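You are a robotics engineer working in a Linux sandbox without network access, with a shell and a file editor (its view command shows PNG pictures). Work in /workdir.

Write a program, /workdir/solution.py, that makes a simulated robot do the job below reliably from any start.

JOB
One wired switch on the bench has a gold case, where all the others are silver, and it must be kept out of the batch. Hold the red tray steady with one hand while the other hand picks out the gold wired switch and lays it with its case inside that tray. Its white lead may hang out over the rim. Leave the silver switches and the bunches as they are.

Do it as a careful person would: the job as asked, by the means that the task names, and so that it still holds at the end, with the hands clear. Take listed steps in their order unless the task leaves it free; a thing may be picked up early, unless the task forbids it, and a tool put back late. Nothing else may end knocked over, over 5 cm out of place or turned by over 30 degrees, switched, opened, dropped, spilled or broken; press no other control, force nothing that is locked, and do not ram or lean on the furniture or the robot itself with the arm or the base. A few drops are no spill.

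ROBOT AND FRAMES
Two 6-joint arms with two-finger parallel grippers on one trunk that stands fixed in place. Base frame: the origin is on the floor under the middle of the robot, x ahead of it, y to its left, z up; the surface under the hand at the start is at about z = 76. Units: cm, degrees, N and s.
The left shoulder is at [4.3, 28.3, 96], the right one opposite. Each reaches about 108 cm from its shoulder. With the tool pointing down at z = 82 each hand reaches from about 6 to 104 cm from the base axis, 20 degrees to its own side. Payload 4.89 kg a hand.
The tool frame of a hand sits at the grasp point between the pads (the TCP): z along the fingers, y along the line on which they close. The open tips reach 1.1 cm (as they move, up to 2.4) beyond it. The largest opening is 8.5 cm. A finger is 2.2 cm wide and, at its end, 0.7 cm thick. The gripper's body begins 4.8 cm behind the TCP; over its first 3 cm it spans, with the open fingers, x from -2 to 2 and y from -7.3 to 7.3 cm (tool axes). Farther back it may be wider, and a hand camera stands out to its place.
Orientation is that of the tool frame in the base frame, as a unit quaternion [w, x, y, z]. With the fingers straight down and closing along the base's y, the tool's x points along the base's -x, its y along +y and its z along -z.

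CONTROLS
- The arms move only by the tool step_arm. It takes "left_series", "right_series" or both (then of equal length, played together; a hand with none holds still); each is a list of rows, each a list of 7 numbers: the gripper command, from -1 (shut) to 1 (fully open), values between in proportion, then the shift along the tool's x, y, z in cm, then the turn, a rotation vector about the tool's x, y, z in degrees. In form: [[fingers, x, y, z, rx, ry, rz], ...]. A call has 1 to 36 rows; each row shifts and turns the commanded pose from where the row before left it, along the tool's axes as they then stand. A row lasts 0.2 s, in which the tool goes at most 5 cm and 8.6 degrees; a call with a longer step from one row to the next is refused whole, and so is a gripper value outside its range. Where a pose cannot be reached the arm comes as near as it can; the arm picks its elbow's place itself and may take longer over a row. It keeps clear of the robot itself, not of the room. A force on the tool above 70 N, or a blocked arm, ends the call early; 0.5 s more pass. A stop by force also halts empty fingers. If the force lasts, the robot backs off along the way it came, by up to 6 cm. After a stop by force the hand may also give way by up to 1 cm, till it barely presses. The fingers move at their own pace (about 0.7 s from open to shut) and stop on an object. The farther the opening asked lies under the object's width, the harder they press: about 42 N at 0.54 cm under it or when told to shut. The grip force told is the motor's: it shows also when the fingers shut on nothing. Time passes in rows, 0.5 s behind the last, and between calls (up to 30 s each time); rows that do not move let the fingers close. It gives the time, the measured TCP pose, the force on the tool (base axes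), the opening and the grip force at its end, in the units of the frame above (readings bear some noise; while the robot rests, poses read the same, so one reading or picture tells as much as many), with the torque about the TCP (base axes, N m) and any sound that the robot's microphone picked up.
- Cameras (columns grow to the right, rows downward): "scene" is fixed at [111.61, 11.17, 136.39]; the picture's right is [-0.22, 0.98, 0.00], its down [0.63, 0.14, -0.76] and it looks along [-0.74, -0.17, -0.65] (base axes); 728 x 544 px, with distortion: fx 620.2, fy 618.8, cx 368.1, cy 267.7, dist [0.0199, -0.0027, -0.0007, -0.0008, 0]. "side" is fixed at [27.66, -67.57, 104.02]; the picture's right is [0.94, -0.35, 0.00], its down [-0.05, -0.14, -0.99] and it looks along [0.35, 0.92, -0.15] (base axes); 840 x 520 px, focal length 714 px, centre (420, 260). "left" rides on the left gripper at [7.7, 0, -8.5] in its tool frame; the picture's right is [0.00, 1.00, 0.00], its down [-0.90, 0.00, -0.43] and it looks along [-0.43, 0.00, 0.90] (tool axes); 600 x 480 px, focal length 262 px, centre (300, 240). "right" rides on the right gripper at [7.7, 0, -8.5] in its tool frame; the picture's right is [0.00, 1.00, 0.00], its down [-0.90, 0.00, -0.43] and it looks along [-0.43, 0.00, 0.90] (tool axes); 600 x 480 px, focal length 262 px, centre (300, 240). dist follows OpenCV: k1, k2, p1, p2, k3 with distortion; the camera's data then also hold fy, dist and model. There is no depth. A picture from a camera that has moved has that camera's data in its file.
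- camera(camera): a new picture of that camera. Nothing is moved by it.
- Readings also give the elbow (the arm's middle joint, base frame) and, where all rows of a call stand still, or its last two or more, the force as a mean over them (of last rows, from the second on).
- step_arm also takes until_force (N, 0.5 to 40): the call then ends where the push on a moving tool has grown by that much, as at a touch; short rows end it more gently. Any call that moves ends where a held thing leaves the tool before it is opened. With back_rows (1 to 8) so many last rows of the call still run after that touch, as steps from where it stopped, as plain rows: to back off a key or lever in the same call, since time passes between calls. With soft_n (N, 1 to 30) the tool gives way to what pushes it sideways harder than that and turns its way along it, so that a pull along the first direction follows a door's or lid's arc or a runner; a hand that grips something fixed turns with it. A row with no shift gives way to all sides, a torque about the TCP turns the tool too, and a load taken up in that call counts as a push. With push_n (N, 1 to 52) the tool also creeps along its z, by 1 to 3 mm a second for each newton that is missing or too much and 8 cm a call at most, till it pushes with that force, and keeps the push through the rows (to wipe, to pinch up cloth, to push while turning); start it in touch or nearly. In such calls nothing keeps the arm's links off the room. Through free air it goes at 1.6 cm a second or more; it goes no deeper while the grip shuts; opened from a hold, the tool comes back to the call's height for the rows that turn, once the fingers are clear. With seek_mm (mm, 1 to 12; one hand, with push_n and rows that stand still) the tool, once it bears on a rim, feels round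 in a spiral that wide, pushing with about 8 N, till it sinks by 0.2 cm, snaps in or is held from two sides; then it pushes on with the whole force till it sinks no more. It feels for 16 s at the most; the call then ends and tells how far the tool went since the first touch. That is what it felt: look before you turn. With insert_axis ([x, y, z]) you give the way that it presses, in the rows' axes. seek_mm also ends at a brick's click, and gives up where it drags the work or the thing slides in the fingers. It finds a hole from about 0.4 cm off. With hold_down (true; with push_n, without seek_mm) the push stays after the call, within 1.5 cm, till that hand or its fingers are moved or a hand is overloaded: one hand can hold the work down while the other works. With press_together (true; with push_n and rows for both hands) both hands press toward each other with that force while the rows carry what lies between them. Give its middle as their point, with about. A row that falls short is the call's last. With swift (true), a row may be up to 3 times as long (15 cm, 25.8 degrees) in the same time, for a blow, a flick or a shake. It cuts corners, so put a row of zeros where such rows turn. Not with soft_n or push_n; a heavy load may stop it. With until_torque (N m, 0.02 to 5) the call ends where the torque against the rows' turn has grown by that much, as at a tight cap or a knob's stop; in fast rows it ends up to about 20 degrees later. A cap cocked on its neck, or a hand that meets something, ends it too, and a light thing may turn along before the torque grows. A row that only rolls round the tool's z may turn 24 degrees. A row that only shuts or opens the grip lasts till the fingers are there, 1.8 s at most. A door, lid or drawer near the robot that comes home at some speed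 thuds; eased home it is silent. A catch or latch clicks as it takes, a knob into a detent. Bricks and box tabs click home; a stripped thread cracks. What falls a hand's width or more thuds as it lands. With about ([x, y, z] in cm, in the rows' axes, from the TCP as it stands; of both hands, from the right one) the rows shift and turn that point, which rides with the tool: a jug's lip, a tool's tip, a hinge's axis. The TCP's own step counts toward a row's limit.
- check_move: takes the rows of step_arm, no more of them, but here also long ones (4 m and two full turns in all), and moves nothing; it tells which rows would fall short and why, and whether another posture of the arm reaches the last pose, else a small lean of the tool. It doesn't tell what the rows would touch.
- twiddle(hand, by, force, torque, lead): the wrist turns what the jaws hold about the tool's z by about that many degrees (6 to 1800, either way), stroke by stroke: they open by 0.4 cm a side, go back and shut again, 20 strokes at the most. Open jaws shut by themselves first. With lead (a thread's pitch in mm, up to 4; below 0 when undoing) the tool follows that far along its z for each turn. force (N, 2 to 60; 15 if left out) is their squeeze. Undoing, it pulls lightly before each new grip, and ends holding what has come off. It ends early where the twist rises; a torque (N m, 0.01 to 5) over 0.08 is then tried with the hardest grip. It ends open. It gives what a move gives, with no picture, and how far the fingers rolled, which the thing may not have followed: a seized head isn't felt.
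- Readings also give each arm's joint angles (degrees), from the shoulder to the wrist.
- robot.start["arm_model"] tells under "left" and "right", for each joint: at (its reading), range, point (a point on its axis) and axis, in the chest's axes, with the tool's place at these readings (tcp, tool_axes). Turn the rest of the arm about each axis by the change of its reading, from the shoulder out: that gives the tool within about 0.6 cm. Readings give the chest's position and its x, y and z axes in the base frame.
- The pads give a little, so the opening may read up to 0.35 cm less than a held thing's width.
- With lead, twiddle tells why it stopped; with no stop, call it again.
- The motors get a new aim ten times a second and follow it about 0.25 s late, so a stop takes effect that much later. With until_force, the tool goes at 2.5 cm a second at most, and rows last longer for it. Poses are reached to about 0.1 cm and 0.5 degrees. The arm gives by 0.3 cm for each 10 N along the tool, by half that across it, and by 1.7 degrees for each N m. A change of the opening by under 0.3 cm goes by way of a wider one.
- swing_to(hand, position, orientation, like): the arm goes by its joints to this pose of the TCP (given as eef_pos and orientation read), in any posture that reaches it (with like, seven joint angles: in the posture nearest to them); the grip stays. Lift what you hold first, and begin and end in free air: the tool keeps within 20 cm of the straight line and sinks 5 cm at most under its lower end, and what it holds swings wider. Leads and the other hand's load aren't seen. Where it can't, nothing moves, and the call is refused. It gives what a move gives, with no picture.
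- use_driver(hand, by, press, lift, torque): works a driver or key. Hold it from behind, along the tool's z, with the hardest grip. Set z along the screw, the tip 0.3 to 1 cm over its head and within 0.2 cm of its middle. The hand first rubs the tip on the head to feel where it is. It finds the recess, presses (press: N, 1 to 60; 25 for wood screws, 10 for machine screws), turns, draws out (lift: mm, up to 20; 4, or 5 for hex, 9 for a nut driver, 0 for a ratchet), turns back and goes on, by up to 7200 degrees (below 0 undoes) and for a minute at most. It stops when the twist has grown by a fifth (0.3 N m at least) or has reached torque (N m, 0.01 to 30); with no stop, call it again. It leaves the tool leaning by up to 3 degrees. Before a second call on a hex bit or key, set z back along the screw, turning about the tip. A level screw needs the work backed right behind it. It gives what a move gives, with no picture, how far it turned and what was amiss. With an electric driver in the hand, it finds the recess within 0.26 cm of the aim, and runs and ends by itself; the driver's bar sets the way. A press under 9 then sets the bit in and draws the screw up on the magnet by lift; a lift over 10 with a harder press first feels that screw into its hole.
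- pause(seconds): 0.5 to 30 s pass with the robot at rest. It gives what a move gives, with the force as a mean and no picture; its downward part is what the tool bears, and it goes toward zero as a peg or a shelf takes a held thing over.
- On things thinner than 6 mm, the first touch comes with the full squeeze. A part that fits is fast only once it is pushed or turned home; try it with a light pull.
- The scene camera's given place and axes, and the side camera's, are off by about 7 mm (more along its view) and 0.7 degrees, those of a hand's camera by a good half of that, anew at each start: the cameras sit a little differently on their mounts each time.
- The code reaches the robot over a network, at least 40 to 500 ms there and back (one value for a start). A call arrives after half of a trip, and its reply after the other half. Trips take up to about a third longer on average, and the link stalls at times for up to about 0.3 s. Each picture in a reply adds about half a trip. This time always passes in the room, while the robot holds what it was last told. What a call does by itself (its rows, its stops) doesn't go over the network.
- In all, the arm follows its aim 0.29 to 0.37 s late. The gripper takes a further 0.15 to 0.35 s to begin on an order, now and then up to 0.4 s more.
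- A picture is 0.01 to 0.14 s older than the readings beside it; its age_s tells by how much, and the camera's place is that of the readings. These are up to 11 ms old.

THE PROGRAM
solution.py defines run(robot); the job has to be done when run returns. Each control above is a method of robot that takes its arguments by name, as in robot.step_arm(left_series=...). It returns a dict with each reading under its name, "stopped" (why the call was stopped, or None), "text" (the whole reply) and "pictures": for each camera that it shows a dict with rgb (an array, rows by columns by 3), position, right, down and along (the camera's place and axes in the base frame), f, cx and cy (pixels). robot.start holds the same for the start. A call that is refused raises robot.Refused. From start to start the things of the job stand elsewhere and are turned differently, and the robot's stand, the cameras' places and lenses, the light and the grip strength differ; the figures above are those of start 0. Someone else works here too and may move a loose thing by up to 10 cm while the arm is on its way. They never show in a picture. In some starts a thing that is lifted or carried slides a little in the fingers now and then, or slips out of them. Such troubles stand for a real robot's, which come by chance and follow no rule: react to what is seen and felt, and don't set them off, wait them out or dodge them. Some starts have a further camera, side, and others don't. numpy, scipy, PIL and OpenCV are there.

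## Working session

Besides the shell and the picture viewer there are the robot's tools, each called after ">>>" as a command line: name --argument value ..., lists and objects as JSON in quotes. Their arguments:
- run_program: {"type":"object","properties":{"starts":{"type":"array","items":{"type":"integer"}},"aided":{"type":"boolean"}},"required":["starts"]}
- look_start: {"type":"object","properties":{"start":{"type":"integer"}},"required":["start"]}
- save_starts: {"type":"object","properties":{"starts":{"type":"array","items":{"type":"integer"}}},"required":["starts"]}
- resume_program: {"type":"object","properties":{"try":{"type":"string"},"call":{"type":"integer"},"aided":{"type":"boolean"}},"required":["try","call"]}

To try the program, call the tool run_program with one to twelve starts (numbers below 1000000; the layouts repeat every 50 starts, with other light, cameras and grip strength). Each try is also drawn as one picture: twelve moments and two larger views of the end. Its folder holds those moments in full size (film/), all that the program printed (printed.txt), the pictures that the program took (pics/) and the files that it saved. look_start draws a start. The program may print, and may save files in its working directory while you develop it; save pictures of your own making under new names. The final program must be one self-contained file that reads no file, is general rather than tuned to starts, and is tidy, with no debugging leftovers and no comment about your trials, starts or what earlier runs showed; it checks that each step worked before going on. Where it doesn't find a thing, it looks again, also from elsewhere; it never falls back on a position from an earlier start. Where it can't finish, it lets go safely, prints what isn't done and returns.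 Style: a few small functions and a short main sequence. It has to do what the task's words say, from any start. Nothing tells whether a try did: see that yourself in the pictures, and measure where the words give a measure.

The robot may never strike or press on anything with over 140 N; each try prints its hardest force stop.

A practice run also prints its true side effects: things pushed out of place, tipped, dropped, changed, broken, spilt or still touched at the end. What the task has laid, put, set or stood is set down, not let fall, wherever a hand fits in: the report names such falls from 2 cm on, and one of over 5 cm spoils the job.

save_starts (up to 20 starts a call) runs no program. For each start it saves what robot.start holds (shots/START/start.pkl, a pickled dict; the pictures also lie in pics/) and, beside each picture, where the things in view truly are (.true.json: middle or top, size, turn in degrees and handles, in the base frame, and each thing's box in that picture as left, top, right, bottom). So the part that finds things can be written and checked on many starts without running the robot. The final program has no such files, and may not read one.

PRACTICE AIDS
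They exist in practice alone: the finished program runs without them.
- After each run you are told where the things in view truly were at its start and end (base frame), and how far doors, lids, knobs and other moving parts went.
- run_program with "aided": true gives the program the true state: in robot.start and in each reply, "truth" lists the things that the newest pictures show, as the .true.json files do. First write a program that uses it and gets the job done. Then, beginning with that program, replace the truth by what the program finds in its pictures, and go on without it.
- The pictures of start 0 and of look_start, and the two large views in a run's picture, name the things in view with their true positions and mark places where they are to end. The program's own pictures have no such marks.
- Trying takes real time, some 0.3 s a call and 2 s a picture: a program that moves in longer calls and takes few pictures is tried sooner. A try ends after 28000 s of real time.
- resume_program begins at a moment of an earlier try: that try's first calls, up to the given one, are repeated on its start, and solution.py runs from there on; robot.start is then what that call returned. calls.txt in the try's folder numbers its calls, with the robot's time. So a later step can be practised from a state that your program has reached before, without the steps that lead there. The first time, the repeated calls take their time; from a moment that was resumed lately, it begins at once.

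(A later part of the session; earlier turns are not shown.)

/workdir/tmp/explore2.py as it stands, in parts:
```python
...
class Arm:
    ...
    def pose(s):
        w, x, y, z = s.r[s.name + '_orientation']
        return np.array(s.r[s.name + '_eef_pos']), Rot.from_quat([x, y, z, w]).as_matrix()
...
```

View /workdir/tmp/s.png

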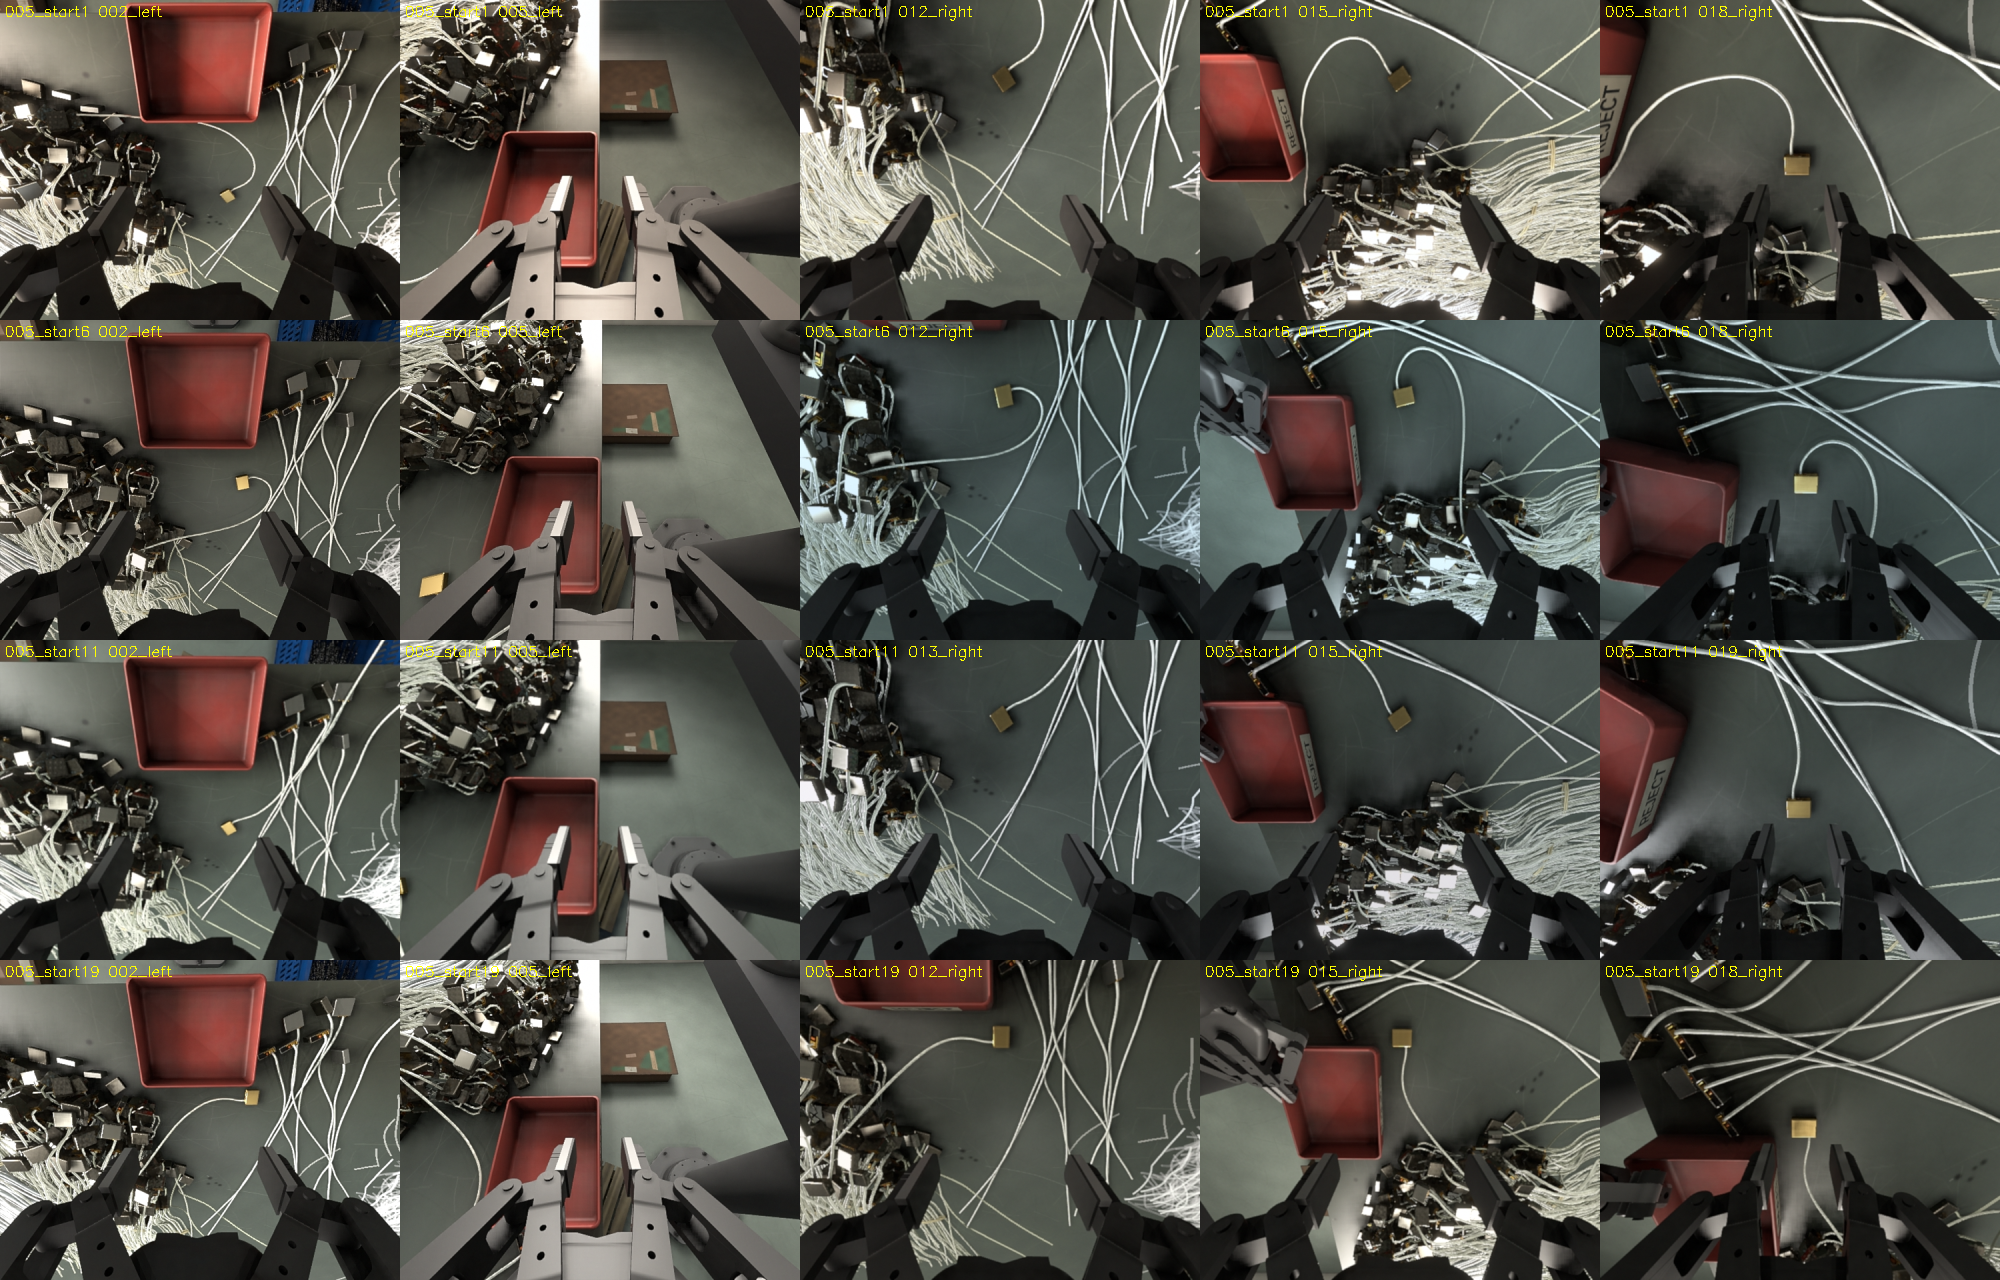

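```bash
cd /workdir; cat > main.py <<'E'
"""The left hand holds the red tray while the right hand lays the gold wired switch in it.

Units are cm and degrees. Places on the bench are complex numbers, x + iy in the base frame.
"""
from collections import namedtuple

import cv2
import numpy as np
from scipy.spatial.transform import Rotation

BENCH, RIM, CASE_TOP = 76.0, 80.0, 76.8     # heights
TRAY_LENGTH, TRAY_WIDTH = 15.0, 12.0
CASE_LENGTH, CASE_WIDTH = 2.4, 1.9
TIP = 2.3                   # reach of the nearly shut fingertips beyond the TCP
OPENING = 3.6               # of the fingers, before and after a grip
TRAVEL = 97.0               # height of the TCP that clears everything on the bench
CARRY = RIM + TIP + 0.6     # height of the TCP that just takes the case over the rim
PIXELS = 14                 # per cm, in a top view
# A hand as balls, [x, y, z, radius] in its tool frame: fingers, knuckles, body, wrist, camera.
HAND_SHAPE = np.array([[0, -1.5, 0.5, 1.8], [0, 1.5, 0.5, 1.8], [0, -4.4, -4.8, 2.6], [0, 4.4, -4.8, 2.6],
                       [0, 0, -4.5, 3.2], [0, 0, -9.5, 4.6], [-4.3, 0, -10.2, 3.0], [0, 0, -16, 4.8],
                       [0, 0, -23, 6.5], [8.3, 0, -9.9, 2.2], [5.2, 0, -11.5, 1.5]])

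# yaw 0 has the hand's camera toward the robot; lean is a vector, in degrees, toward which the wrist tips.
Pose = namedtuple('Pose', 'at z yaw lean', defaults=[0.0, 0j])
Patch = namedtuple('Patch', 'at yaw length width fill')


class Unfinished(Exception):
    """A step of the job could not be done."""


def heading(degrees):
    return np.exp(1j * np.radians(degrees))


def wrap(degrees, period=360):
    return (degrees + period / 2) % period - period / 2


# ---------------------------------------------------------------- seeing

def top_view(picture, near, z, reach):
    """The picture as seen on the level plane at height z; columns run along x, rows along y."""
    steps = np.arange(2 * reach * PIXELS) / PIXELS - reach
    x, y = np.meshgrid(near.real + steps, near.imag + steps)
    rays = np.dstack([x, y, np.full_like(x, z)]) - picture['position']
    depth = np.maximum(rays @ picture['along'], 1e-3)
    columns = picture['cx'] - 0.5 + picture['f'] * (rays @ picture['right']) / depth
    rows = picture['cy'] - 0.5 + picture['f'] * (rays @ picture['down']) / depth
    return cv2.remap(picture['rgb'], columns.astype('f4'), rows.astype('f4'), cv2.INTER_LINEAR)


def tints(rgb):
    """How red and how yellow each pixel is, whatever its brightness."""
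    level = np.log(cv2.GaussianBlur(rgb.astype('f4'), (0, 0), 0.8) + 12)
    return level[..., 0] - level[..., 1], level[..., 1] - level[..., 2]


def patches(picture, is_colour, near, z, reach):
    """The rectangles round all patches of a colour on a level plane, with the colour cast taken out."""
    red, yellow = tints(picture['rgb'])
    grey = (abs(red) < 0.15) & (abs(yellow) < 0.25)
    cast = np.median(red[grey]), np.median(yellow[grey])
    red, yellow = tints(top_view(picture, near, z, reach))
    mask = is_colour(red - cast[0], yellow - cast[1]).astype('u1')
    for operation, size in (cv2.MORPH_OPEN, 3), (cv2.MORPH_CLOSE, 7), (cv2.MORPH_OPEN, 7):
        mask = cv2.morphologyEx(mask, operation, cv2.getStructuringElement(cv2.MORPH_ELLIPSE, (size, size)))
    found = []
    for outline in cv2.findContours(mask, cv2.RETR_EXTERNAL, cv2.CHAIN_APPROX_SIMPLE)[0]:
        middle, (a, b), angle = cv2.minAreaRect(outline)
        found.append(Patch(near + complex(*middle) / PIXELS - reach * (1 + 1j), angle + 90 * (b > a),
                           (max(a, b) + 1) / PIXELS, (min(a, b) + 1) / PIXELS,
                           cv2.contourArea(outline) / max(a * b, 1)))
    return found


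def see_tray(picture, near, reach=20):
    """The tray's rim, or None. Its yaw is that of its short side, pointing away from the robot."""
    reds = patches(picture, lambda red, yellow: (red > 0.4) & (yellow < 0.3), near, RIM, reach)
    trays = [p._replace(yaw=wrap(p.yaw - 90, 180)) for p in reds if 7 < p.width and p.length < 25]
    return max(trays, key=lambda p: p.length * p.width * p.fill, default=None)


def see_case(picture, near, reach=12):
    """The gold case, flat or on its edge, or None."""
    golds = patches(picture, lambda red, yellow: (yellow > 0.19) & (red > 0.03) & (red < yellow), near, CASE_TOP, reach)
    cases = [p for p in golds if 1.5 < p.length < 3.8 and 0.65 < p.width < 3 and p.fill > 0.7]
    return max(cases, key=lambda p: min(p.length, CASE_LENGTH) * min(p.width, CASE_WIDTH) * p.fill, default=None)


def off_tray(at, tray):
    """The way from the nearest point of the tray to a place; 0 for a place within the rim."""
    local = (at - tray.at) / heading(tray.yaw)
    nearest = complex(np.clip(local.real, -TRAY_WIDTH / 2, TRAY_WIDTH / 2),
                      np.clip(local.imag, -TRAY_LENGTH / 2, TRAY_LENGTH / 2))
    return (local - nearest) * heading(tray.yaw)


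# ---------------------------------------------------------------- moving

def frame(pose):
    """Position and orientation of the tool at a pose."""
    lean = Rotation.from_rotvec([-pose.lean.imag, pose.lean.real, 0], degrees=True)
    return (np.array([pose.at.real, pose.at.imag, pose.z]),
            lean * Rotation.from_euler('yz', [180, pose.yaw], degrees=True))


def clearance(pose, other):
    """The gap between two hands at these poses."""
    a, b = (position + turn.apply(HAND_SHAPE[:, :3]) for position, turn in (frame(pose), frame(other)))
    return (np.linalg.norm(a[:, None] - b, axis=2) - HAND_SHAPE[:, 3] - HAND_SHAPE[:, 3:]).min()


class Hand:
    def __init__(self, robot, side):
        self.robot, self.side, self.other = robot, side, None
        self.reading = robot.start
        self.opening = self.width
        self.pose = self.measured(0.0)

    @property
    def width(self):
        return self.reading[self.side + '_grip_width']

    def measured(self, yaw_near):
        x, y, z = self.reading[self.side + '_eef_pos']
        turn = Rotation.from_quat(np.roll(self.reading[self.side + '_orientation'], -1))
        wrist = complex(*turn.apply([0, 0, -1])[:2])
        leaning = Pose(complex(x, y), z, 0.0, np.degrees(np.arcsin(abs(wrist))) * np.exp(1j * np.angle(wrist)))
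        yaw = (turn.inv() * frame(leaning)[1]).as_rotvec(degrees=True)[2]
        return leaning._replace(yaw=yaw_near + wrap(yaw - yaw_near))

    def picture(self, camera=None):
        camera = camera or self.side
        return self.robot.camera(camera=camera)['pictures'][camera]

    def step(self, rows, **options):
        rows = [[min(self.opening / 4.25 - 1, 1.0), *map(float, row)] for row in rows]
        self.reading = self.robot.step_arm(**{self.side + '_series': rows}, **options)
        return not self.reading['stopped']

    def fingers(self, opening):
        self.opening = opening
        self.step([np.zeros(6)])
        return self.width

    def move(self, goal, pace=3.0, **options):
        """Go straight to a pose, at most pace cm a row. False if the hand was stopped or fell short."""
        way = Pose(*(b - a for a, b in zip(self.pose, goal)))
        count = int(max(np.hypot(abs(way.at), way.z) / pace, (abs(way.yaw) + abs(way.lean)) / 8)) + 1
        path = [Pose(*(a + d * i / count for a, d in zip(self.pose, way))) for i in range(count + 1)]
        gaps = [clearance(pose, self.other.pose) for pose in path]
        if min(gaps) < min(gaps[0] - 0.1, 0.3):
            return False
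        frames = [frame(pose) for pose in path]
        rows = [[*r0.inv().apply(p1 - p0), *(r0.inv() * r1).as_rotvec(degrees=True)]
                for (p0, r0), (p1, r1) in zip(frames, frames[1:])]
        for first in range(0, count, 36):
            finished = self.step(rows[first:first + 36], **options)
            aim = path[min(first + 36, count)]
            self.pose = self.measured(aim.yaw)
            if not finished or np.hypot(abs(self.pose.at - aim.at), self.pose.z - aim.z) > 0.8:
                return False
            self.pose = aim
        return True

    def to_height(self, z, **options):
        return self.move(self.pose._replace(z=z), **options)

    def touch_down(self, lowest):
        """Sink gently until the hand meets something; False if it met nothing."""
        return not self.to_height(lowest, pace=0.25, until_force=3)


# ---------------------------------------------------------------- finding

def look_down(hand, see, at, z, yaw):
    """Bring the hand's camera over a thing and return it as seen from there, or None."""
    for _ in range(4):
        thing = hand.move(Pose(at + 6 * heading(yaw), z, yaw)) and see(hand.picture(), at)
        if not thing or abs(thing.at - at) < 1.5:
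            return thing or None
        at = thing.at


def measure(hand, see, at, z, second_yaw):
    """Locate a thing from two headings of the hand, which cancels the mounting error of its camera."""
    for _ in range(3):
        first = look_down(hand, see, at, z, 0)
        second = first and look_down(hand, see, first.at, z, second_yaw)
        if not second:
            return None
        if abs(second.at - first.at) < 2 and abs(wrap(second.yaw - first.yaw, 180)) < 15:
            turn = heading(second_yaw)
            return second._replace(at=(first.at * turn - second.at) / (turn - 1),
                                   yaw=second.yaw + wrap(first.yaw - second.yaw, 180) / 2)
        at = second.at


def sightings(hand, see, spots):
    """Rough places of a thing: from the fixed camera first, then from the hand's camera over each spot."""
    thing = see(hand.picture('scene'), spots[0], 35)
    if thing:
        yield thing.at
    for spot in spots:
        thing = hand.move(Pose(spot + 6, TRAVEL + 3)) and see(hand.picture(), spot, 30)
        if thing:
            yield thing.at


def is_still_there(hand, see, thing):
    now = see(hand.picture(), thing.at)
    return bool(now) and abs(now.at - thing.at) < 1.6


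def lies_inside(picker, tray):
    """Whether the case is seen within the tray's rim from above."""
    for yaw in 0, -90:
        if picker.move(Pose(tray.at + 6 * heading(yaw), TRAVEL, yaw)):
            picture = picker.picture()
            case = see_case(picture, tray.at)
            if case:
                return off_tray(case.at, see_tray(picture, tray.at) or tray) == 0
    return False


# ---------------------------------------------------------------- the steps of the job

def pinch_tray(holder, tray):
    """Pinch the tray's near wall, leaning away to the left to leave room for the other hand."""
    ahead = heading(tray.yaw)
    grip = Pose(tray.at + (0.15 - TRAY_WIDTH / 2 + 3.2j) * ahead, RIM - 0.2, tray.yaw + 90, 50j * ahead)
    if not (holder.move(grip._replace(z=RIM + 7)) and is_still_there(holder, see_tray, tray)):
        return False
    holder.to_height(RIM + 4.5)
    if holder.move(grip, pace=0.5, until_force=4) and 0.12 < holder.fingers(0) < 0.8:
        return True
    let_go(holder)
    return False


def hold_tray(holder):
    for _ in range(3):
        for at in sightings(holder, see_tray, [60, 60 + 20j, 60 - 10j, 75]):
            tray = measure(holder, see_tray, at, TRAVEL, 90)
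            whole = tray and abs(tray.length - TRAY_LENGTH) < 1.5 and abs(tray.width - TRAY_WIDTH) < 1.5
            if whole and pinch_tray(holder, tray):
                return tray
            holder.to_height(TRAVEL)
    raise Unfinished('the red tray was not found or could not be gripped')


def find_case(picker, tray):
    for at in sightings(picker, see_case, [tray.at + step for step in (10, 22, 10 + 15j, 10 - 15j, -2 - 8j)]):
        case = measure(picker, see_case, at, TRAVEL - 5, -90)
        if case:
            return case


def grip_pose(case, tray):
    """Where the hand takes the case: by its two ends, so that the lead stays free, and clear of the tray."""
    away = off_tray(case.at, tray)
    gap, away = abs(away), np.exp(1j * np.angle(away))
    ends, sides = case.yaw, case.yaw + 90
    for axis in (ends, sides) if case.width > 1.35 else (sides, ends):
        closing = heading(axis) / away
        overlap = abs(closing.real) * (OPENING / 2 + 1.5) + abs(closing.imag) * 1.4 + 0.2 - gap
        shift = np.clip(overlap, 0, 0.3)
        lean = np.degrees(np.arctan2(max(overlap - shift, 0), RIM - BENCH))
        if lean * abs(closing.real) < 12:
            break
    yaw = wrap(axis - 90 + 80, 180) - 80 - 180 * (wrap(axis - 90 + 80, 180) - 80 > 0)
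    return Pose(case.at + away * (shift + TIP * np.sin(np.radians(lean))), BENCH + TIP, yaw, away * lean)


def pick_case(picker, case, tray):
    """Grip the case and lift it to just above the rim."""
    grip = grip_pose(case, tray)
    if not (picker.move(grip._replace(z=picker.pose.z)) and picker.to_height(CARRY)
            and is_still_there(picker, see_case, case)):
        return False
    picker.to_height(grip.z + 1, pace=0.5, until_force=3) and picker.touch_down(grip.z - 0.8)
    if picker.pose.z > grip.z + 0.8:
        return False
    picker.to_height(picker.pose.z + 0.2)
    return picker.fingers(0) > 0.5 and picker.to_height(CARRY, pace=1) and picker.width > 0.5


def lay_case(picker, holder, tray):
    """Carry the case over the tray, turned no more than the other hand makes needful, and set it down."""
    at = tray.at + (0.5 - 2j) * heading(tray.yaw)
    yaws = [yaw for yaw in range(-180, 131, 5)
            if all(clearance(Pose(at, z, yaw), holder.pose) > 1.5 for z in np.arange(BENCH + TIP, TRAVEL))]
    yaw = min(yaws, key=lambda yaw: abs(yaw - picker.pose.yaw))
    return (picker.move(picker.pose._replace(yaw=yaw, lean=0j))
            and picker.move(Pose(at, CARRY, yaw), pace=1.5) and picker.width > 0.5
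            and picker.to_height(BENCH + TIP + 2, pace=1) and picker.touch_down(BENCH + TIP - 0.3))


def let_go(hand):
    """Open the fingers where they are and lift the hand away."""
    hand.fingers(OPENING)
    hand.to_height(max(hand.pose.z, RIM + 7), pace=1.5)


def withdraw(hand, beside):
    hand.to_height(max(hand.pose.z, TRAVEL))
    hand.move(Pose(beside + (28j if hand.side == 'left' else -28j), TRAVEL + 5))


def put_case_in_tray(picker, holder, tray):
    for _ in range(6):
        case = find_case(picker, tray)
        if not case or off_tray(case.at, tray) == 0:
            return
        laid = pick_case(picker, case, tray) and lay_case(picker, holder, tray)
        let_go(picker)
        picker.to_height(TRAVEL)
        if laid and lies_inside(picker, tray):
            return


def run(robot):
    holder, picker = Hand(robot, 'left'), Hand(robot, 'right')
    holder.other, picker.other = picker, holder
    holder.opening = picker.opening = OPENING
    between = (holder.pose.at + picker.pose.at) / 2
    try:
        for _ in range(2):
            withdraw(picker, between)
            tray = hold_tray(holder)
            put_case_in_tray(picker, holder, tray)
            let_go(holder)
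            withdraw(holder, between)
            if lies_inside(picker, tray):
                print('The gold switch lies with its case in the red tray.')
                break
        else:
            raise Unfinished('the gold switch is not seen to lie in the red tray')
    except (Unfinished, robot.Refused) as reason:
        print('Not done:', reason)
        let_go(picker)
        let_go(holder)
        withdraw(holder, between)
    withdraw(picker, between)
E
cat > tmp/evalstart.py <<'E'
import pickle,json,numpy as np,sys,time
sys.path.insert(0,'.')
import main as M
for s in range(30):
    d=pickle.load(open(f'shots/{s}/start.pkl','rb'))
    T=json.load(open(f'shots/{s}/pics/000_scene.true.json'))['things']; g=complex(*T[0]['centre'][:2]); t=complex(*T[1]['centre'][:2])
    t0=time.time()
    tr=M.see_tray(d['pictures']['scene'],60+0j,35)
    o=f"{s:2d} tray {abs(tr.at-t):.1f} {tr.length:.0f}x{tr.width:.0f}"
    for c in ['scene','left','right','side']:
        k=M.see_case(d['pictures'][c],t+10,35)
        o+=' | '+(f"{abs(k.at-g):4.1f} {k.length:.1f}x{k.width:.1f} {k.fill:.2f}" if k else ' '*17)
    print(o,f'{time.time()-t0:.1f}s')
E
python3 tmp/evalstart.py
```

```text
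 0 tray 3.0 16x15 |  1.4 2.3x2.3 0.90 |                   |  0.1 2.7x2.5 0.83 |  8.6 2.0x1.4 0.77 1.4s
 1 tray 1.2 17x15 |  2.0 2.6x2.4 0.85 |  1.1 2.6x1.7 0.79 |  0.1 2.9x2.1 0.88 |  0.1 3.1x2.0 0.85 1.3s
 2 tray 1.2 16x15 |  0.9 2.6x2.5 0.82 | 29.1 1.7x1.5 0.71 |  1.0 3.1x1.9 0.84 | 36.1 1.9x1.5 0.73 1.2s
 3 tray 0.6 16x14 |  0.1 2.7x2.2 0.90 | 28.5 2.6x2.1 0.73 | 22.7 2.3x1.5 0.70 | 30.2 3.3x0.8 0.84 1.2s
 4 tray 1.2 16x14 |  0.7 2.9x2.3 0.85 |  1.1 2.5x2.4 0.85 |  0.6 3.0x2.3 0.82 |  5.3 2.0x1.0 0.82 1.6s
 5 tray 1.3 17x14 |  0.9 2.6x2.3 0.82 |                   |  0.4 2.8x2.3 0.86 |  0.9 3.4x2.1 0.88 1.2s
 6 tray 0.2 16x15 |  1.3 2.7x2.4 0.87 |  0.1 2.7x2.3 0.87 |  0.4 2.8x2.5 0.87 |  2.4 3.3x2.4 0.85 1.1s
 7 tray 2.1 17x14 |  0.7 2.7x2.5 0.87 |  1.1 2.9x2.7 0.84 |  0.6 2.9x2.4 0.85 |  1.2 3.0x3.0 0.82 1.0s
 8 tray 2.0 15x13 |  1.2 2.6x2.1 0.89 |  1.1 2.8x1.5 0.84 |  0.7 2.9x2.6 0.82 | 46.8 2.6x0.8 0.71 1.0s
 9 tray 1.6 16x14 |  1.2 2.7x2.0 0.90 |  1.1 3.1x1.9 0.86 |  0.9 2.4x1.1 0.78 |  0.2 2.9x2.4 0.88 1.2s
10 tray 0.6 17x16 |  1.9 3.0x2.4 0.83 |  1.0 2.0x0.7 0.79 |  0.9 2.9x2.7 0.84 | 46.1 1.5x0.9 0.70 1.1s
11 tray 0.6 16x13 |  0.0 2.6x2.5 0.80 |  0.3 2.6x2.1 0.83 |  0.4 3.0x2.3 0.86 |  1.1 3.3x2.2 0.87 1.1s
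12 tray 1.0 16x13 |  1.4 2.7x2.2 0.89 |  0.9 2.9x2.3 0.86 |  0.4 2.4x2.3 0.79 |  1.8 3.4x2.9 0.77 1.2s
13 tray 0.9 15x15 |  1.6 3.0x2.4 0.79 | 27.2 2.4x0.8 0.73 |  0.6 2.5x2.5 0.77 | 38.7 1.9x0.8 0.72 1.1s
14 tray 1.3 16x14 |  0.7 2.8x2.2 0.85 |  0.3 3.0x2.1 0.86 |  0.2 2.6x2.6 0.86 |  0.7 3.0x2.5 0.81 1.1s
15 tray 1.9 18x15 | 24.6 1.9x0.9 0.73 |  1.5 2.6x2.5 0.80 |  0.7 3.1x2.3 0.84 |  1.9 3.5x2.2 0.78 1.1s
16 tray 1.7 16x15 |  0.4 2.7x2.2 0.91 |  0.8 2.9x1.9 0.89 |  0.6 2.8x2.7 0.88 | 41.0 2.2x0.8 0.72 1.3s
17 tray 0.8 16x13 |  0.4 2.7x2.2 0.82 |  0.5 3.2x2.2 0.74 |  1.1 2.7x2.6 0.81 | 22.6 2.0x1.0 0.70 1.3s
18 tray 3.4 18x15 |  1.7 3.1x2.5 0.80 |  0.3 2.8x2.4 0.79 |  0.5 2.8x2.5 0.71 |  1.5 2.7x1.6 0.78 1.1s
19 tray 1.1 15x14 |  0.8 2.8x2.4 0.88 |  0.8 2.4x2.2 0.94 |  0.4 2.8x2.6 0.85 |  2.6 2.6x1.5 0.74 1.0s
20 tray 1.7 17x14 |  1.0 2.6x2.2 0.90 |  0.6 2.5x2.5 0.83 |  0.3 2.9x2.2 0.83 |  1.6 3.2x3.0 0.73 1.0s
21 tray 4.6 16x14 |  3.0 2.6x2.5 0.83 |  0.8 2.9x2.1 0.85 |  0.2 2.8x2.5 0.88 | 20.4 2.6x1.1 0.71 1.1s
22 tray 0.8 17x16 |  1.2 2.8x2.3 0.87 |  0.5 2.8x2.1 0.86 |  0.4 2.9x2.7 0.84 |  0.6 3.4x2.3 0.84 1.3s
23 tray 1.9 17x15 |  1.2 2.7x2.6 0.90 |  0.8 2.5x2.3 0.85 |  0.6 2.8x2.4 0.88 |  2.4 3.3x2.8 0.70 1.2s
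24 tray 3.2 17x14 |  1.7 2.7x2.4 0.87 |  0.6 3.0x2.3 0.84 |  0.8 2.8x2.4 0.86 |  3.6 3.4x2.6 0.80 1.2s
25 tray 0.8 16x14 |  1.2 2.7x2.4 0.87 | 20.3 1.5x1.1 0.75 | 40.0 2.3x1.3 0.80 |  1.1 3.1x2.8 0.78 1.2s
26 tray 3.7 16x15 |  2.4 2.6x2.5 0.88 |  0.9 2.6x2.5 0.86 |  1.1 2.9x2.2 0.88 |  2.5 3.0x2.9 0.82 1.2s
27 tray 2.5 17x14 |  1.6 3.0x2.2 0.84 |  0.6 2.7x2.3 0.87 |  0.5 2.9x2.4 0.86 |  0.7 3.1x2.8 0.80 1.1s
28 tray 2.3 18x14 |  1.1 2.7x2.4 0.87 |  0.3 2.3x1.9 0.71 |  1.5 3.0x2.2 0.87 | 14.9 1.6x0.9 0.78 1.4s
29 tray 1.0 15x13 |  0.2 2.7x2.3 0.89 |  1.0 3.0x2.1 0.87 |  0.4 2.7x2.6 0.75 |  1.8 3.2x2.7 0.87 1.5s
```

```bash
cd /workdir; cat > tmp/feat.py <<'E'
import pickle,json,numpy as np,sys,glob,cv2
sys.path.insert(0,'.')
import main as M
def load(f):
    p={k:np.array(v) if isinstance(v,list) else v for k,v in json.load(open(f[:-4]+'.json')).items()}
    p['rgb']=cv2.imread(f)[...,::-1].copy(); return p
def feats(pic,near,reach):
    red,yel=M.tints(pic['rgb']); grey=(abs(red)<.15)&(abs(yel)<.25); cast=np.median(red[grey]),np.median(yel[grey])
    v=M.top_view(pic,near,M.CASE_TOP,reach); r,y=M.tints(v); r-=cast[0]; y-=cast[1]
    for p in M.patches(pic,lambda red,yellow:(yellow>0.19)&(red>0.03)&(red<yellow),near,M.CASE_TOP,reach):
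        if not(1.5<p.length<3.8 and .65<p.width<3 and p.fill>.65): continue
        c=(p.at-near+reach*(1+1j))*M.PIXELS
        m=np.zeros(r.shape,'u1'); cv2.fillPoly(m,[cv2.boxPoints(((c.real,c.imag),(p.length*M.PIXELS*.7,p.width*M.PIXELS*.7),p.yaw)).astype('i4')],1); m=m>0
        l=np.log(v[...,1][m]+12.)
        yield p,np.median(y[m]),np.median(r[m]),np.subtract(*np.percentile(l,[80,20])),cv2.getRectSubPix(v,(70,70),(c.real,c.imag))
if __name__=='__main__':
    tru=[];fal=[]
    for s in range(30):
        d=pickle.load(open(f'shots/{s}/start.pkl','rb'))
        T=json.load(open(f'shots/{s}/pics/000_scene.true.json'))['things']; g=complex(*T[0]['centre'][:2]); t=complex(*T[1]['centre'][:2])
        pics=[d['pictures'][c] for c in ['scene','left','right']]
        for f in glob.glob(f'runs/005_start{s}/pics/0[01]*_right.png')[:4]+glob.glob(f'runs/005_start{s}/pics/00[12]*_left.png'): pics.append(load(f))
        for pic in pics:
            for p,y,r,u,im in feats(pic,t+10,35):
                (tru if abs(p.at-g)<3.5 else fal).append(([p.length,p.width,p.fill,y,r,u],im))
    np.set_printoptions(precision=2,suppress=True,linewidth=150)
    for n,a in (('true',tru),('false',fal)):
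        print(n,len(a)); print(np.percentile([x[0] for x in a],[0,5,25,50,75,95,100],axis=0))
    ims=[]
    for f,im in fal[:60]:
        im=cv2.resize(im,(120,120)); cv2.putText(im,f'{f[3]:.2f} {f[4]:.2f} {f[5]:.2f}',(0,12),0,.4,(0,255,255)); ims.append(im)
    while len(ims)%12: ims.append(ims[0]*0)
    cv2.imwrite('tmp/s.png',np.vstack([np.hstack(ims[i:i+12]) for i in range(0,len(ims),12)])[...,::-1])
E
python3 tmp/feat.py
```

```text
true 106
[[2.   0.71 0.66 0.21 0.07 0.01]
 [2.41 1.65 0.71 0.29 0.12 0.02]
 [2.6  2.18 0.83 0.32 0.15 0.04]
 [2.75 2.31 0.86 0.34 0.16 0.08]
 [2.91 2.43 0.88 0.36 0.17 0.15]
 [3.05 2.64 0.9  0.38 0.18 0.47]
 [3.18 2.7  0.94 0.42 0.22 1.  ]]
false 217
[[1.5  0.65 0.65 0.2  0.07 0.05]
 [1.52 0.72 0.66 0.23 0.13 0.19]
 [1.62 0.91 0.67 0.27 0.16 0.42]
 [1.72 1.06 0.7  0.31 0.18 0.61]
 [1.94 1.21 0.73 0.34 0.2  0.85]
 [2.43 1.58 0.78 0.38 0.24 1.29]
 [2.93 2.14 0.83 0.57 0.28 1.84]]
```

View /workdir/tmp/s.png

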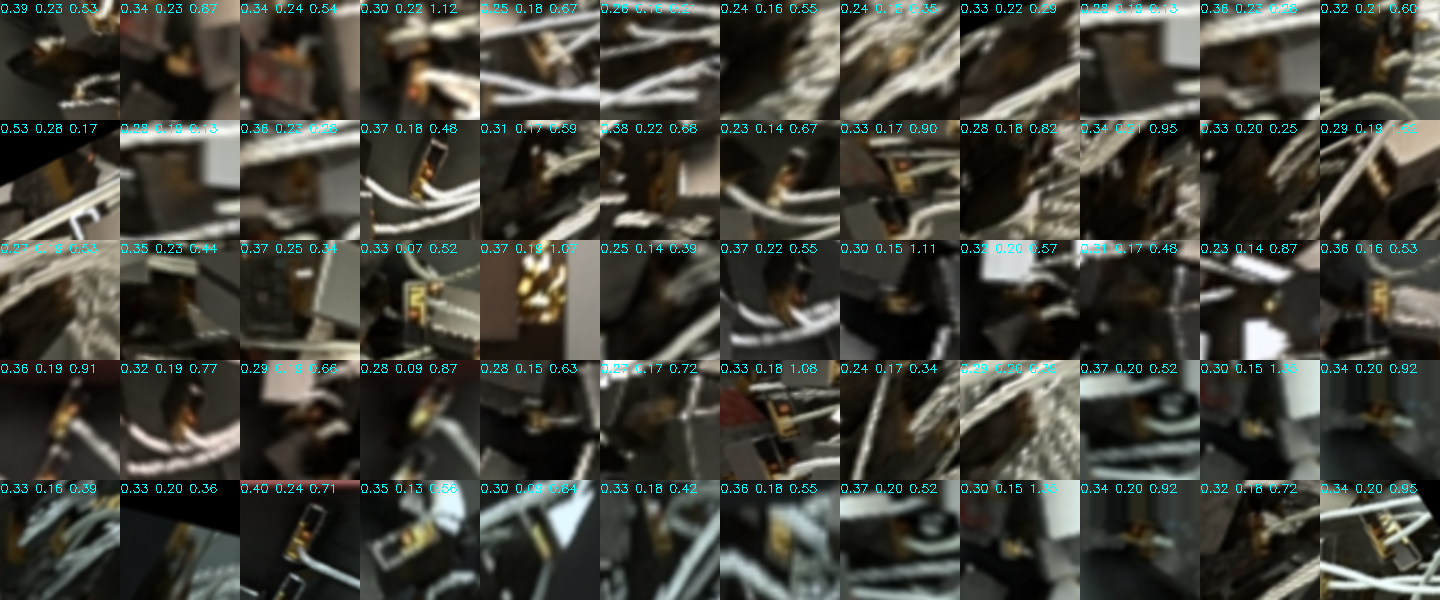

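```bash
cd /workdir; python3 - <<'E'
s=open('main.py').read()
s=s.replace("Patch = namedtuple('Patch', 'at yaw length width fill')","Patch = namedtuple('Patch', 'at yaw length width fill mottle')")
s=s.replace("""    red, yellow = tints(top_view(picture, near, z, reach))
""","""    view = top_view(picture, near, z, reach)
    red, yellow = tints(view)
""")
s=s.replace("""        found.append(Patch(near + complex(*middle) / PIXELS - reach * (1 + 1j), angle + 90 * (b > a),
                           (max(a, b) + 1) / PIXELS, (min(a, b) + 1) / PIXELS,
                           cv2.contourArea(outline) / max(a * b, 1)))
""","""        core = cv2.fillPoly(np.zeros_like(mask), [cv2.boxPoints((middle, (0.6 * a, 0.6 * b), angle)).astype('i4')], 1)
        dark, light = np.percentile(view[..., 1][core > 0], [20, 80]) + 12
        found.append(Patch(near + complex(*middle) / PIXELS - reach * (1 + 1j), angle + 90 * (b > a),
                           (max(a, b) + 1) / PIXELS, (min(a, b) + 1) / PIXELS,
                           cv2.contourArea(outline) / max(a * b, 1), light / dark - 1))
""")
s=s.replace('''def see_case(picture, near, reach=12):
    """The gold case, flat or on its edge, or None."""
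    golds = patches(picture, lambda red, yellow: (yellow > 0.19) & (red > 0.03) & (red < yellow), near, CASE_TOP, reach)
    cases = [p for p in golds if 1.5 < p.length < 3.8 and 0.65 < p.width < 3 and p.fill > 0.7]
    return max(cases, key=lambda p: min(p.length, CASE_LENGTH) * min(p.width, CASE_WIDTH) * p.fill, default=None)
''','''def gold_patches(picture, near, reach):
    return patches(picture, lambda red, yellow: (yellow > 0.19) & (red > 0.03) & (red < yellow), near, CASE_TOP, reach)


def see_case(picture, near, reach=12):
    """The gold case, or None. The brass terminals of silver switches are smaller than its face, and mottled."""
    cases = [p for p in gold_patches(picture, near, reach) if p.length < 3.8 and p.width < 3.2
             and (p.length > 2.2 and p.width > 1.75 and p.fill > 0.75
                  or p.length > 1.8 and p.width > 0.7 and p.fill > 0.78 and p.mottle < 0.3)]
    return max(cases, key=lambda p: p.length * p.width * p.fill / (1 + p.mottle), default=None)
''')
s=s.replace('''            case = see_case(picture, tray.at)
            if case:
                return off_tray(case.at, see_tray(picture, tray.at) or tray) == 0
''','''            rim = see_tray(picture, tray.at) or tray
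            if any(p.length > 1.3 and off_tray(p.at, rim) == 0 for p in gold_patches(picture, tray.at, 12)):
                return True
''')
s=s.replace("CASE_LENGTH, CASE_WIDTH = 2.4, 1.9\n","")
s=s.replace("picker.to_height(CARRY)\n            and is_still","picker.to_height(CARRY, until_force=4)\n            and is_still")
open('main.py','w').write(s)
E
cat > tmp/debug_tail.py <<'E'


# ---- development logging
_LOG = open('log.txt', 'w')
_TRUTH = {}
def _log(*a): print(*a, file=_LOG, flush=True)
def _fmt(v):
    if isinstance(v, Patch): return f'P({v.at.real:.2f},{v.at.imag:.2f} yaw{v.yaw:.0f} {v.length:.2f}x{v.width:.2f} f{v.fill:.2f} m{v.mottle:.2f})'
    if isinstance(v, Pose): return f'({v.at.real:.2f},{v.at.imag:.2f},{v.z:.2f} yaw{v.yaw:.0f} lean{abs(v.lean):.0f})'
    return str(v)
def _trace(name):
    f = globals()[name]
    def g(*a, **k):
        r = f(*a, **k)
        extra = ''
        if name == 'measure' and r and _TRUTH.get('t'):
            c = [t for t in _TRUTH['t'] if 'centre' in t and t['name'] != 'switch lead']
            t = min(c, key=lambda t: abs(complex(*t['centre'][:2]) - r.at))
            e = r.at - complex(*t['centre'][:2])
            extra = f"ERR {t['name']} {e.real:.2f},{e.imag:.2f} yaw {wrap(r.yaw - t['yaw'], 90):.0f} tilt {t['tilt']}"
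        _log(' ' if name.startswith('see') else '*', name, _fmt(r), extra)
        return r
    globals()[name] = g
for _n in 'see_tray see_case measure is_still_there lies_inside pinch_tray grip_pose pick_case lay_case'.split(): _trace(_n)
_move, _fingers, _picture = Hand.move, Hand.fingers, Hand.picture
def _m(s, goal, *a, **k):
    before = s.reading
    r = _move(s, goal, *a, **k)
    m = s.measured(s.pose.yaw); e = m.at - goal.at
    _log(f"   {s.side[0]} t{s.reading['t']} {_fmt(goal)} {r} e({e.real:.2f},{e.imag:.2f},{m.z - goal.z:.2f},{m.yaw - goal.yaw:.1f}) w{s.width} F{np.linalg.norm(s.reading[s.side + '_force']):.0f} j{s.reading[s.side + '_joint angles'][6]:.0f}", 'NOT RUN' if before is s.reading else (s.reading['stopped'] or '')[:130].replace('the force on the tool changed by as much as was asked', 'touch').split(';')[0], *[l for l in s.reading['text'].split('\n') if 'sound' in l.lower() or 'hear' in l.lower()])
    return r
def _f(s, o):
    r = _fingers(s, o); _log('   fingers', s.side, o, '->', r, s.reading['stopped'] or ''); return r
def _p(s, camera=None):
    camera = camera or s.side
    r = s.robot.camera(camera=camera); _TRUTH['t'] = r.get('truth'); _TRUTH['n'] = _TRUTH.get('n', 0) + 1
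    return r['pictures'][camera]
Hand.move, Hand.fingers, Hand.picture = _m, _f, _p
E
cat main.py tmp/debug_tail.py > solution.py; python3 tmp/evalstart.py | awk '{print}' | cut -c1-85 | head -30; python3 - <<'E'
import sys; sys.path.insert(0,'/workdir')
import main as M, numpy as np
h=M.Pose(-5.85+3.2j,79.8,90,50j)
for yaw in range(-180,131,10):
    print(yaw,(yaw+180)%360,round(min(M.clearance(M.Pose(.5-2j,z,yaw),h) for z in np.arange(78.3,97)),1),end=' | ')
class R: start={'left_eef_pos':[1,2,3],'left_grip_width':8.5}
for p in [M.Pose(1+2j,3,30,0j),M.Pose(1+2j,3,100,50j),M.Pose(1+2j,3,-170,5+3j)]:
    q=M.frame(p)[1].as_quat(); R.start['left_orientation']=list(np.roll(q,1)); print(M.Hand(R,'left').pose, M.frame(p)[1].as_matrix().round(2).T.tolist())
E
```

```text
 0 tray 3.0 16x15 |  1.4 2.3x2.3 0.90 |                   |  0.1 2.7x2.5 0.83 |      
 1 tray 1.2 17x15 |  2.0 2.6x2.4 0.85 |  1.1 2.6x1.7 0.79 |  0.1 2.9x2.1 0.88 |  0.1 
 2 tray 1.2 16x15 |  0.9 2.6x2.5 0.82 |                   |  1.0 3.1x1.9 0.84 |      
 3 tray 0.6 16x14 |  0.1 2.7x2.2 0.90 |                   |                   |      
 4 tray 1.2 16x14 |  0.7 2.9x2.3 0.85 |  1.1 2.5x2.4 0.85 |  0.6 3.0x2.3 0.82 |      
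 5 tray 1.3 17x14 |  0.9 2.6x2.3 0.82 |                   |  0.4 2.8x2.3 0.86 |  0.9 
 6 tray 0.2 16x15 |  1.3 2.7x2.4 0.87 |  0.1 2.7x2.3 0.87 |  0.4 2.8x2.5 0.87 |  2.4 
 7 tray 2.1 17x14 |  0.7 2.7x2.5 0.87 |  1.1 2.9x2.7 0.84 |  0.6 2.9x2.4 0.85 |  1.2 
 8 tray 2.0 15x13 |  1.2 2.6x2.1 0.89 |  1.1 2.8x1.5 0.84 |  0.7 2.9x2.6 0.82 |      
 9 tray 1.6 16x14 |  1.2 2.7x2.0 0.90 |  1.1 3.1x1.9 0.86 |                   |  0.2 
10 tray 0.6 17x16 |  1.9 3.0x2.4 0.83 |                   |  0.9 2.9x2.7 0.84 |      
11 tray 0.6 16x13 |  0.0 2.6x2.5 0.80 |  0.3 2.6x2.1 0.83 |  0.4 3.0x2.3 0.86 |  1.1 
12 tray 1.0 16x13 |  1.4 2.7x2.2 0.89 |  0.9 2.9x2.3 0.86 |  0.4 2.4x2.3 0.79 |  1.8 
13 tray 0.9 15x15 |  1.6 3.0x2.4 0.79 |                   |  0.6 2.5x2.5 0.77 |      
14 tray 1.3 16x14 |  0.7 2.8x2.2 0.85 |  0.3 3.0x2.1 0.86 |  0.2 2.6x2.6 0.86 |  0.7 
15 tray 1.9 18x15 |                   |  1.5 2.6x2.5 0.80 |  0.7 3.1x2.3 0.84 |  1.9 
16 tray 1.7 16x15 |  0.4 2.7x2.2 0.91 |  0.8 2.9x1.9 0.89 |  0.6 2.8x2.7 0.88 |      
17 tray 0.8 16x13 |  0.4 2.7x2.2 0.82 |                   |  1.1 2.7x2.6 0.81 |      
18 tray 3.4 18x15 |  1.7 3.1x2.5 0.80 |  0.3 2.8x2.4 0.79 |                   |  1.5 
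19 tray 1.1 15x14 |  0.8 2.8x2.4 0.88 |  0.8 2.4x2.2 0.94 |  0.4 2.8x2.6 0.85 |      
20 tray 1.7 17x14 |  1.0 2.6x2.2 0.90 |  0.6 2.5x2.5 0.83 |  0.3 2.9x2.2 0.83 |      
21 tray 4.6 16x14 |  3.0 2.6x2.5 0.83 |  0.8 2.9x2.1 0.85 |  0.2 2.8x2.5 0.88 |      
22 tray 0.8 17x16 |  1.2 2.8x2.3 0.87 |  0.5 2.8x2.1 0.86 |  0.4 2.9x2.7 0.84 |  0.6 
23 tray 1.9 17x15 |  1.2 2.7x2.6 0.90 |  0.8 2.5x2.3 0.85 |  0.6 2.8x2.4 0.88 | 38.0 
24 tray 3.2 17x14 |  1.7 2.7x2.4 0.87 |  0.6 3.0x2.3 0.84 |  0.8 2.8x2.4 0.86 |  3.6 
25 tray 0.8 16x14 |  1.2 2.7x2.4 0.87 |                   |                   |  1.1 
26 tray 3.7 16x15 |  2.4 2.6x2.5 0.88 |  0.9 2.6x2.5 0.86 |  1.1 2.9x2.2 0.88 |  2.5 
27 tray 2.5 17x14 |  1.6 3.0x2.2 0.84 |  0.6 2.7x2.3 0.87 |  0.5 2.9x2.4 0.86 |  0.7 
28 tray 2.3 18x14 |  1.1 2.7x2.4 0.87 |                   |  1.5 3.0x2.2 0.87 |      
29 tray 1.0 15x13 |  0.2 2.7x2.3 0.89 |  1.0 3.0x2.1 0.87 |  0.4 2.7x2.6 0.75 |  1.8 
-180 0 -0.3 | -170 10 -0.5 | -160 20 -0.4 | -150 30 -0.1 | -140 40 -0.0 | -130 50 -0.0 | -120 60 0.2 | -110 70 0.6 | -100 80 1.1 | -90 90 0.9 | -80 100 0.1 | -70 110 -0.9 | -60 120 -2.2 | -50 130 -2.9 | -40 140 -2.3 | -30 150 -1.0 | -20 160 0.4 | -10 170 0.1 | 0 180 -0.3 | 10 190 -0.5 | 20 200 -0.4 | 30 210 -0.1 | 40 220 -0.0 | 50 230 -0.0 | 60 240 0.2 | 70 250 0.6 | 80 260 1.1 | 90 270 1.6 | 100 280 1.3 | 110 290 0.8 | 120 300 0.4 | 130 310 0.3 | Pose(at=(1+2j), z=3, yaw=np.float64(30.0), lean=np.complex128(-6.076648503501691e-15-3.5083546492674376e-15j)) [[-0.87, -0.5, -0.0], [-0.5, 0.87, 0.0], [0.0, 0.0, -1.0]]
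Pose(at=(1+2j), z=3, yaw=np.float64(100.0), lean=np.complex128(3.0616169978683842e-15+50.00000000000002j)) [[0.17, -0.63, 0.75], [-0.98, -0.11, 0.13], [0.0, -0.77, -0.64]]
Pose(at=(1+2j), z=3, yaw=np.float64(-170.0), lean=np.complex128(5.000000000000006+3.0000000000000018j)) [[0.98, 0.17, -0.09], [0.18, -0.98, 0.04], [-0.09, -0.05, -0.99]]
```

```bash
cd /workdir; python3 - <<'E'
s=open('main.py').read()
s=s.replace("[0, -4.4, -4.8, 2.6], [0, 4.4, -4.8, 2.6]","[0, -4.4, -5.2, 2.3], [0, 4.4, -5.2, 2.3]")
s=s.replace("TRAY_WIDTH / 2 + 3.2j","TRAY_WIDTH / 2 + 3.7j").replace("(0.5 - 2j)","(0.8 - 2.2j)").replace("holder.pose) > 1.5 for","holder.pose) > 1.0 for")
open('main.py','w').write(s)
import sys; sys.path.insert(0,'/workdir')
import main as M, numpy as np
h=M.Pose(-5.85+3.7j,79.8,90,50j)
for yaw in range(-180,131,10):
    print(yaw,round(min(M.clearance(M.Pose(.8-2.2j,z,yaw),h) for z in np.arange(78.3,97)),1),end=' | ')
E
cat main.py tmp/debug_tail.py > solution.py
```

```text
-180 1.3 | -170 1.2 | -160 1.2 | -150 1.2 | -140 1.0 | -130 1.1 | -120 1.3 | -110 1.7 | -100 2.0 | -90 1.3 | -80 0.8 | -70 -0.6 | -60 -1.7 | -50 -2.2 | -40 -1.6 | -30 -0.4 | -20 1.0 | -10 1.7 | 0 1.3 | 10 1.2 | 20 1.2 | 30 1.2 | 40 1.0 | 50 1.1 | 60 1.3 | 70 1.7 | 80 2.2 | 90 2.5 | 100 1.9 | 110 1.4 | 120 1.1 | 130 1.0 | 
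```

```bash
cd /workdir; python3 - <<'E'
s=open('main.py').read()
a=s.index('def grip_pose'); b=s.index('def let_go')
s=s[:a]+'''def free_yaw(pose, yaws, holder):
    """The first of these yaws at which the hand can sink to a pose without coming near the other hand."""
    for yaw in yaws:
        if all(clearance(pose._replace(z=z, yaw=yaw), holder.pose) > 0.9 for z in np.arange(pose.z, TRAVEL)):
            return yaw
    raise Unfinished('the two hands are in each other\\'s way')


def grip_pose(case, tray, holder):
    """Where the hand takes the case: by its two ends, which leaves the lead free, and clear of the tray."""
    away = off_tray(case.at, tray)
    gap, away = abs(away), np.exp(1j * np.angle(away))
    ends, sides = case.yaw, case.yaw + 90
    for axis in (ends, sides) if case.width > 1.4 else (sides, ends):
        closing = heading(axis) / away
        overlap = abs(closing.real) * (OPENING / 2 + 1.5) + abs(closing.imag) * 1.4 + 0.2 - gap
        shift = np.clip(overlap, 0, 0.3)
        lean = np.degrees(np.arctan2(max(overlap - shift, 0), RIM - BENCH))
        if lean * abs(closing.real) < 12:
            break
    grip = Pose(case.at + away * (shift + TIP * np.sin(np.radians(lean))), BENCH + TIP, 0.0, away * lean)
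    yaw = wrap(axis - 35, 180) - 55     # the camera stands out low, so it goes to the side away from the bunches
    return grip._replace(yaw=free_yaw(grip, [y for y in (yaw, yaw - 180, yaw + 180) if YAWS[0] <= y <= YAWS[-1]], holder))


def pick_case(picker, case, tray):
    """Grip the case and lift it to just above the rim."""
    grip = grip_pose(case, tray, picker.other)
    if not (picker.move(grip._replace(z=picker.pose.z)) and picker.to_height(CARRY, until_force=4)
            and is_still_there(picker, see_case, case)):
        return False
    picker.touch_down()
    if picker.pose.z > grip.z + 0.8:
        return False
    picker.to_height(picker.pose.z + 0.2)
    return picker.fingers(0) > 0.5 and picker.to_height(CARRY, pace=1) and picker.width > 0.5


def lay_case(picker, tray):
    """Carry the case in from the front and set it down, turned as little as can be, as the lead springs back."""
    ahead = heading(tray.yaw)
    place = Pose(tray.at + (0.8 - 2.2j) * ahead, BENCH + TIP)
    yaw = free_yaw(place, sorted(YAWS, key=lambda yaw: abs(yaw - picker.pose.yaw)), picker.other)
    arrived = all(picker.move(Pose(at, CARRY, yaw), pace=1.5) and picker.width > 0.5
                  for at in (place.at + 9 * ahead, place.at))
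    return picker.width > 0.5 and picker.touch_down() and arrived


'''+s[b:]
s=s.replace('''    def touch_down(self, lowest):
        """Sink gently until the hand meets something; False if it met nothing."""
        return not self.to_height(lowest, pace=0.25, until_force=3)
''','''    def touch_down(self):
        """Sink gently toward the bench until the hand meets something; False if it met nothing."""
        return not (self.to_height(BENCH + TIP + 1.2, pace=0.5, until_force=3)
                    and self.to_height(BENCH + TIP - 1, pace=0.25, until_force=3))
''')
s=s.replace("lay_case(picker, holder, tray)","lay_case(picker, tray)").replace("put_case_in_tray(picker, holder, tray)","put_case_in_tray(picker, tray)")
s=s.replace("PIXELS = 14 ","YAWS = range(-180, 131, 5)  # that the picking hand's wrist allows\nPIXELS = 14 ")
open('main.py','w').write(s)
E
cat main.py tmp/debug_tail.py > solution.py
```

```text
(no output)
```

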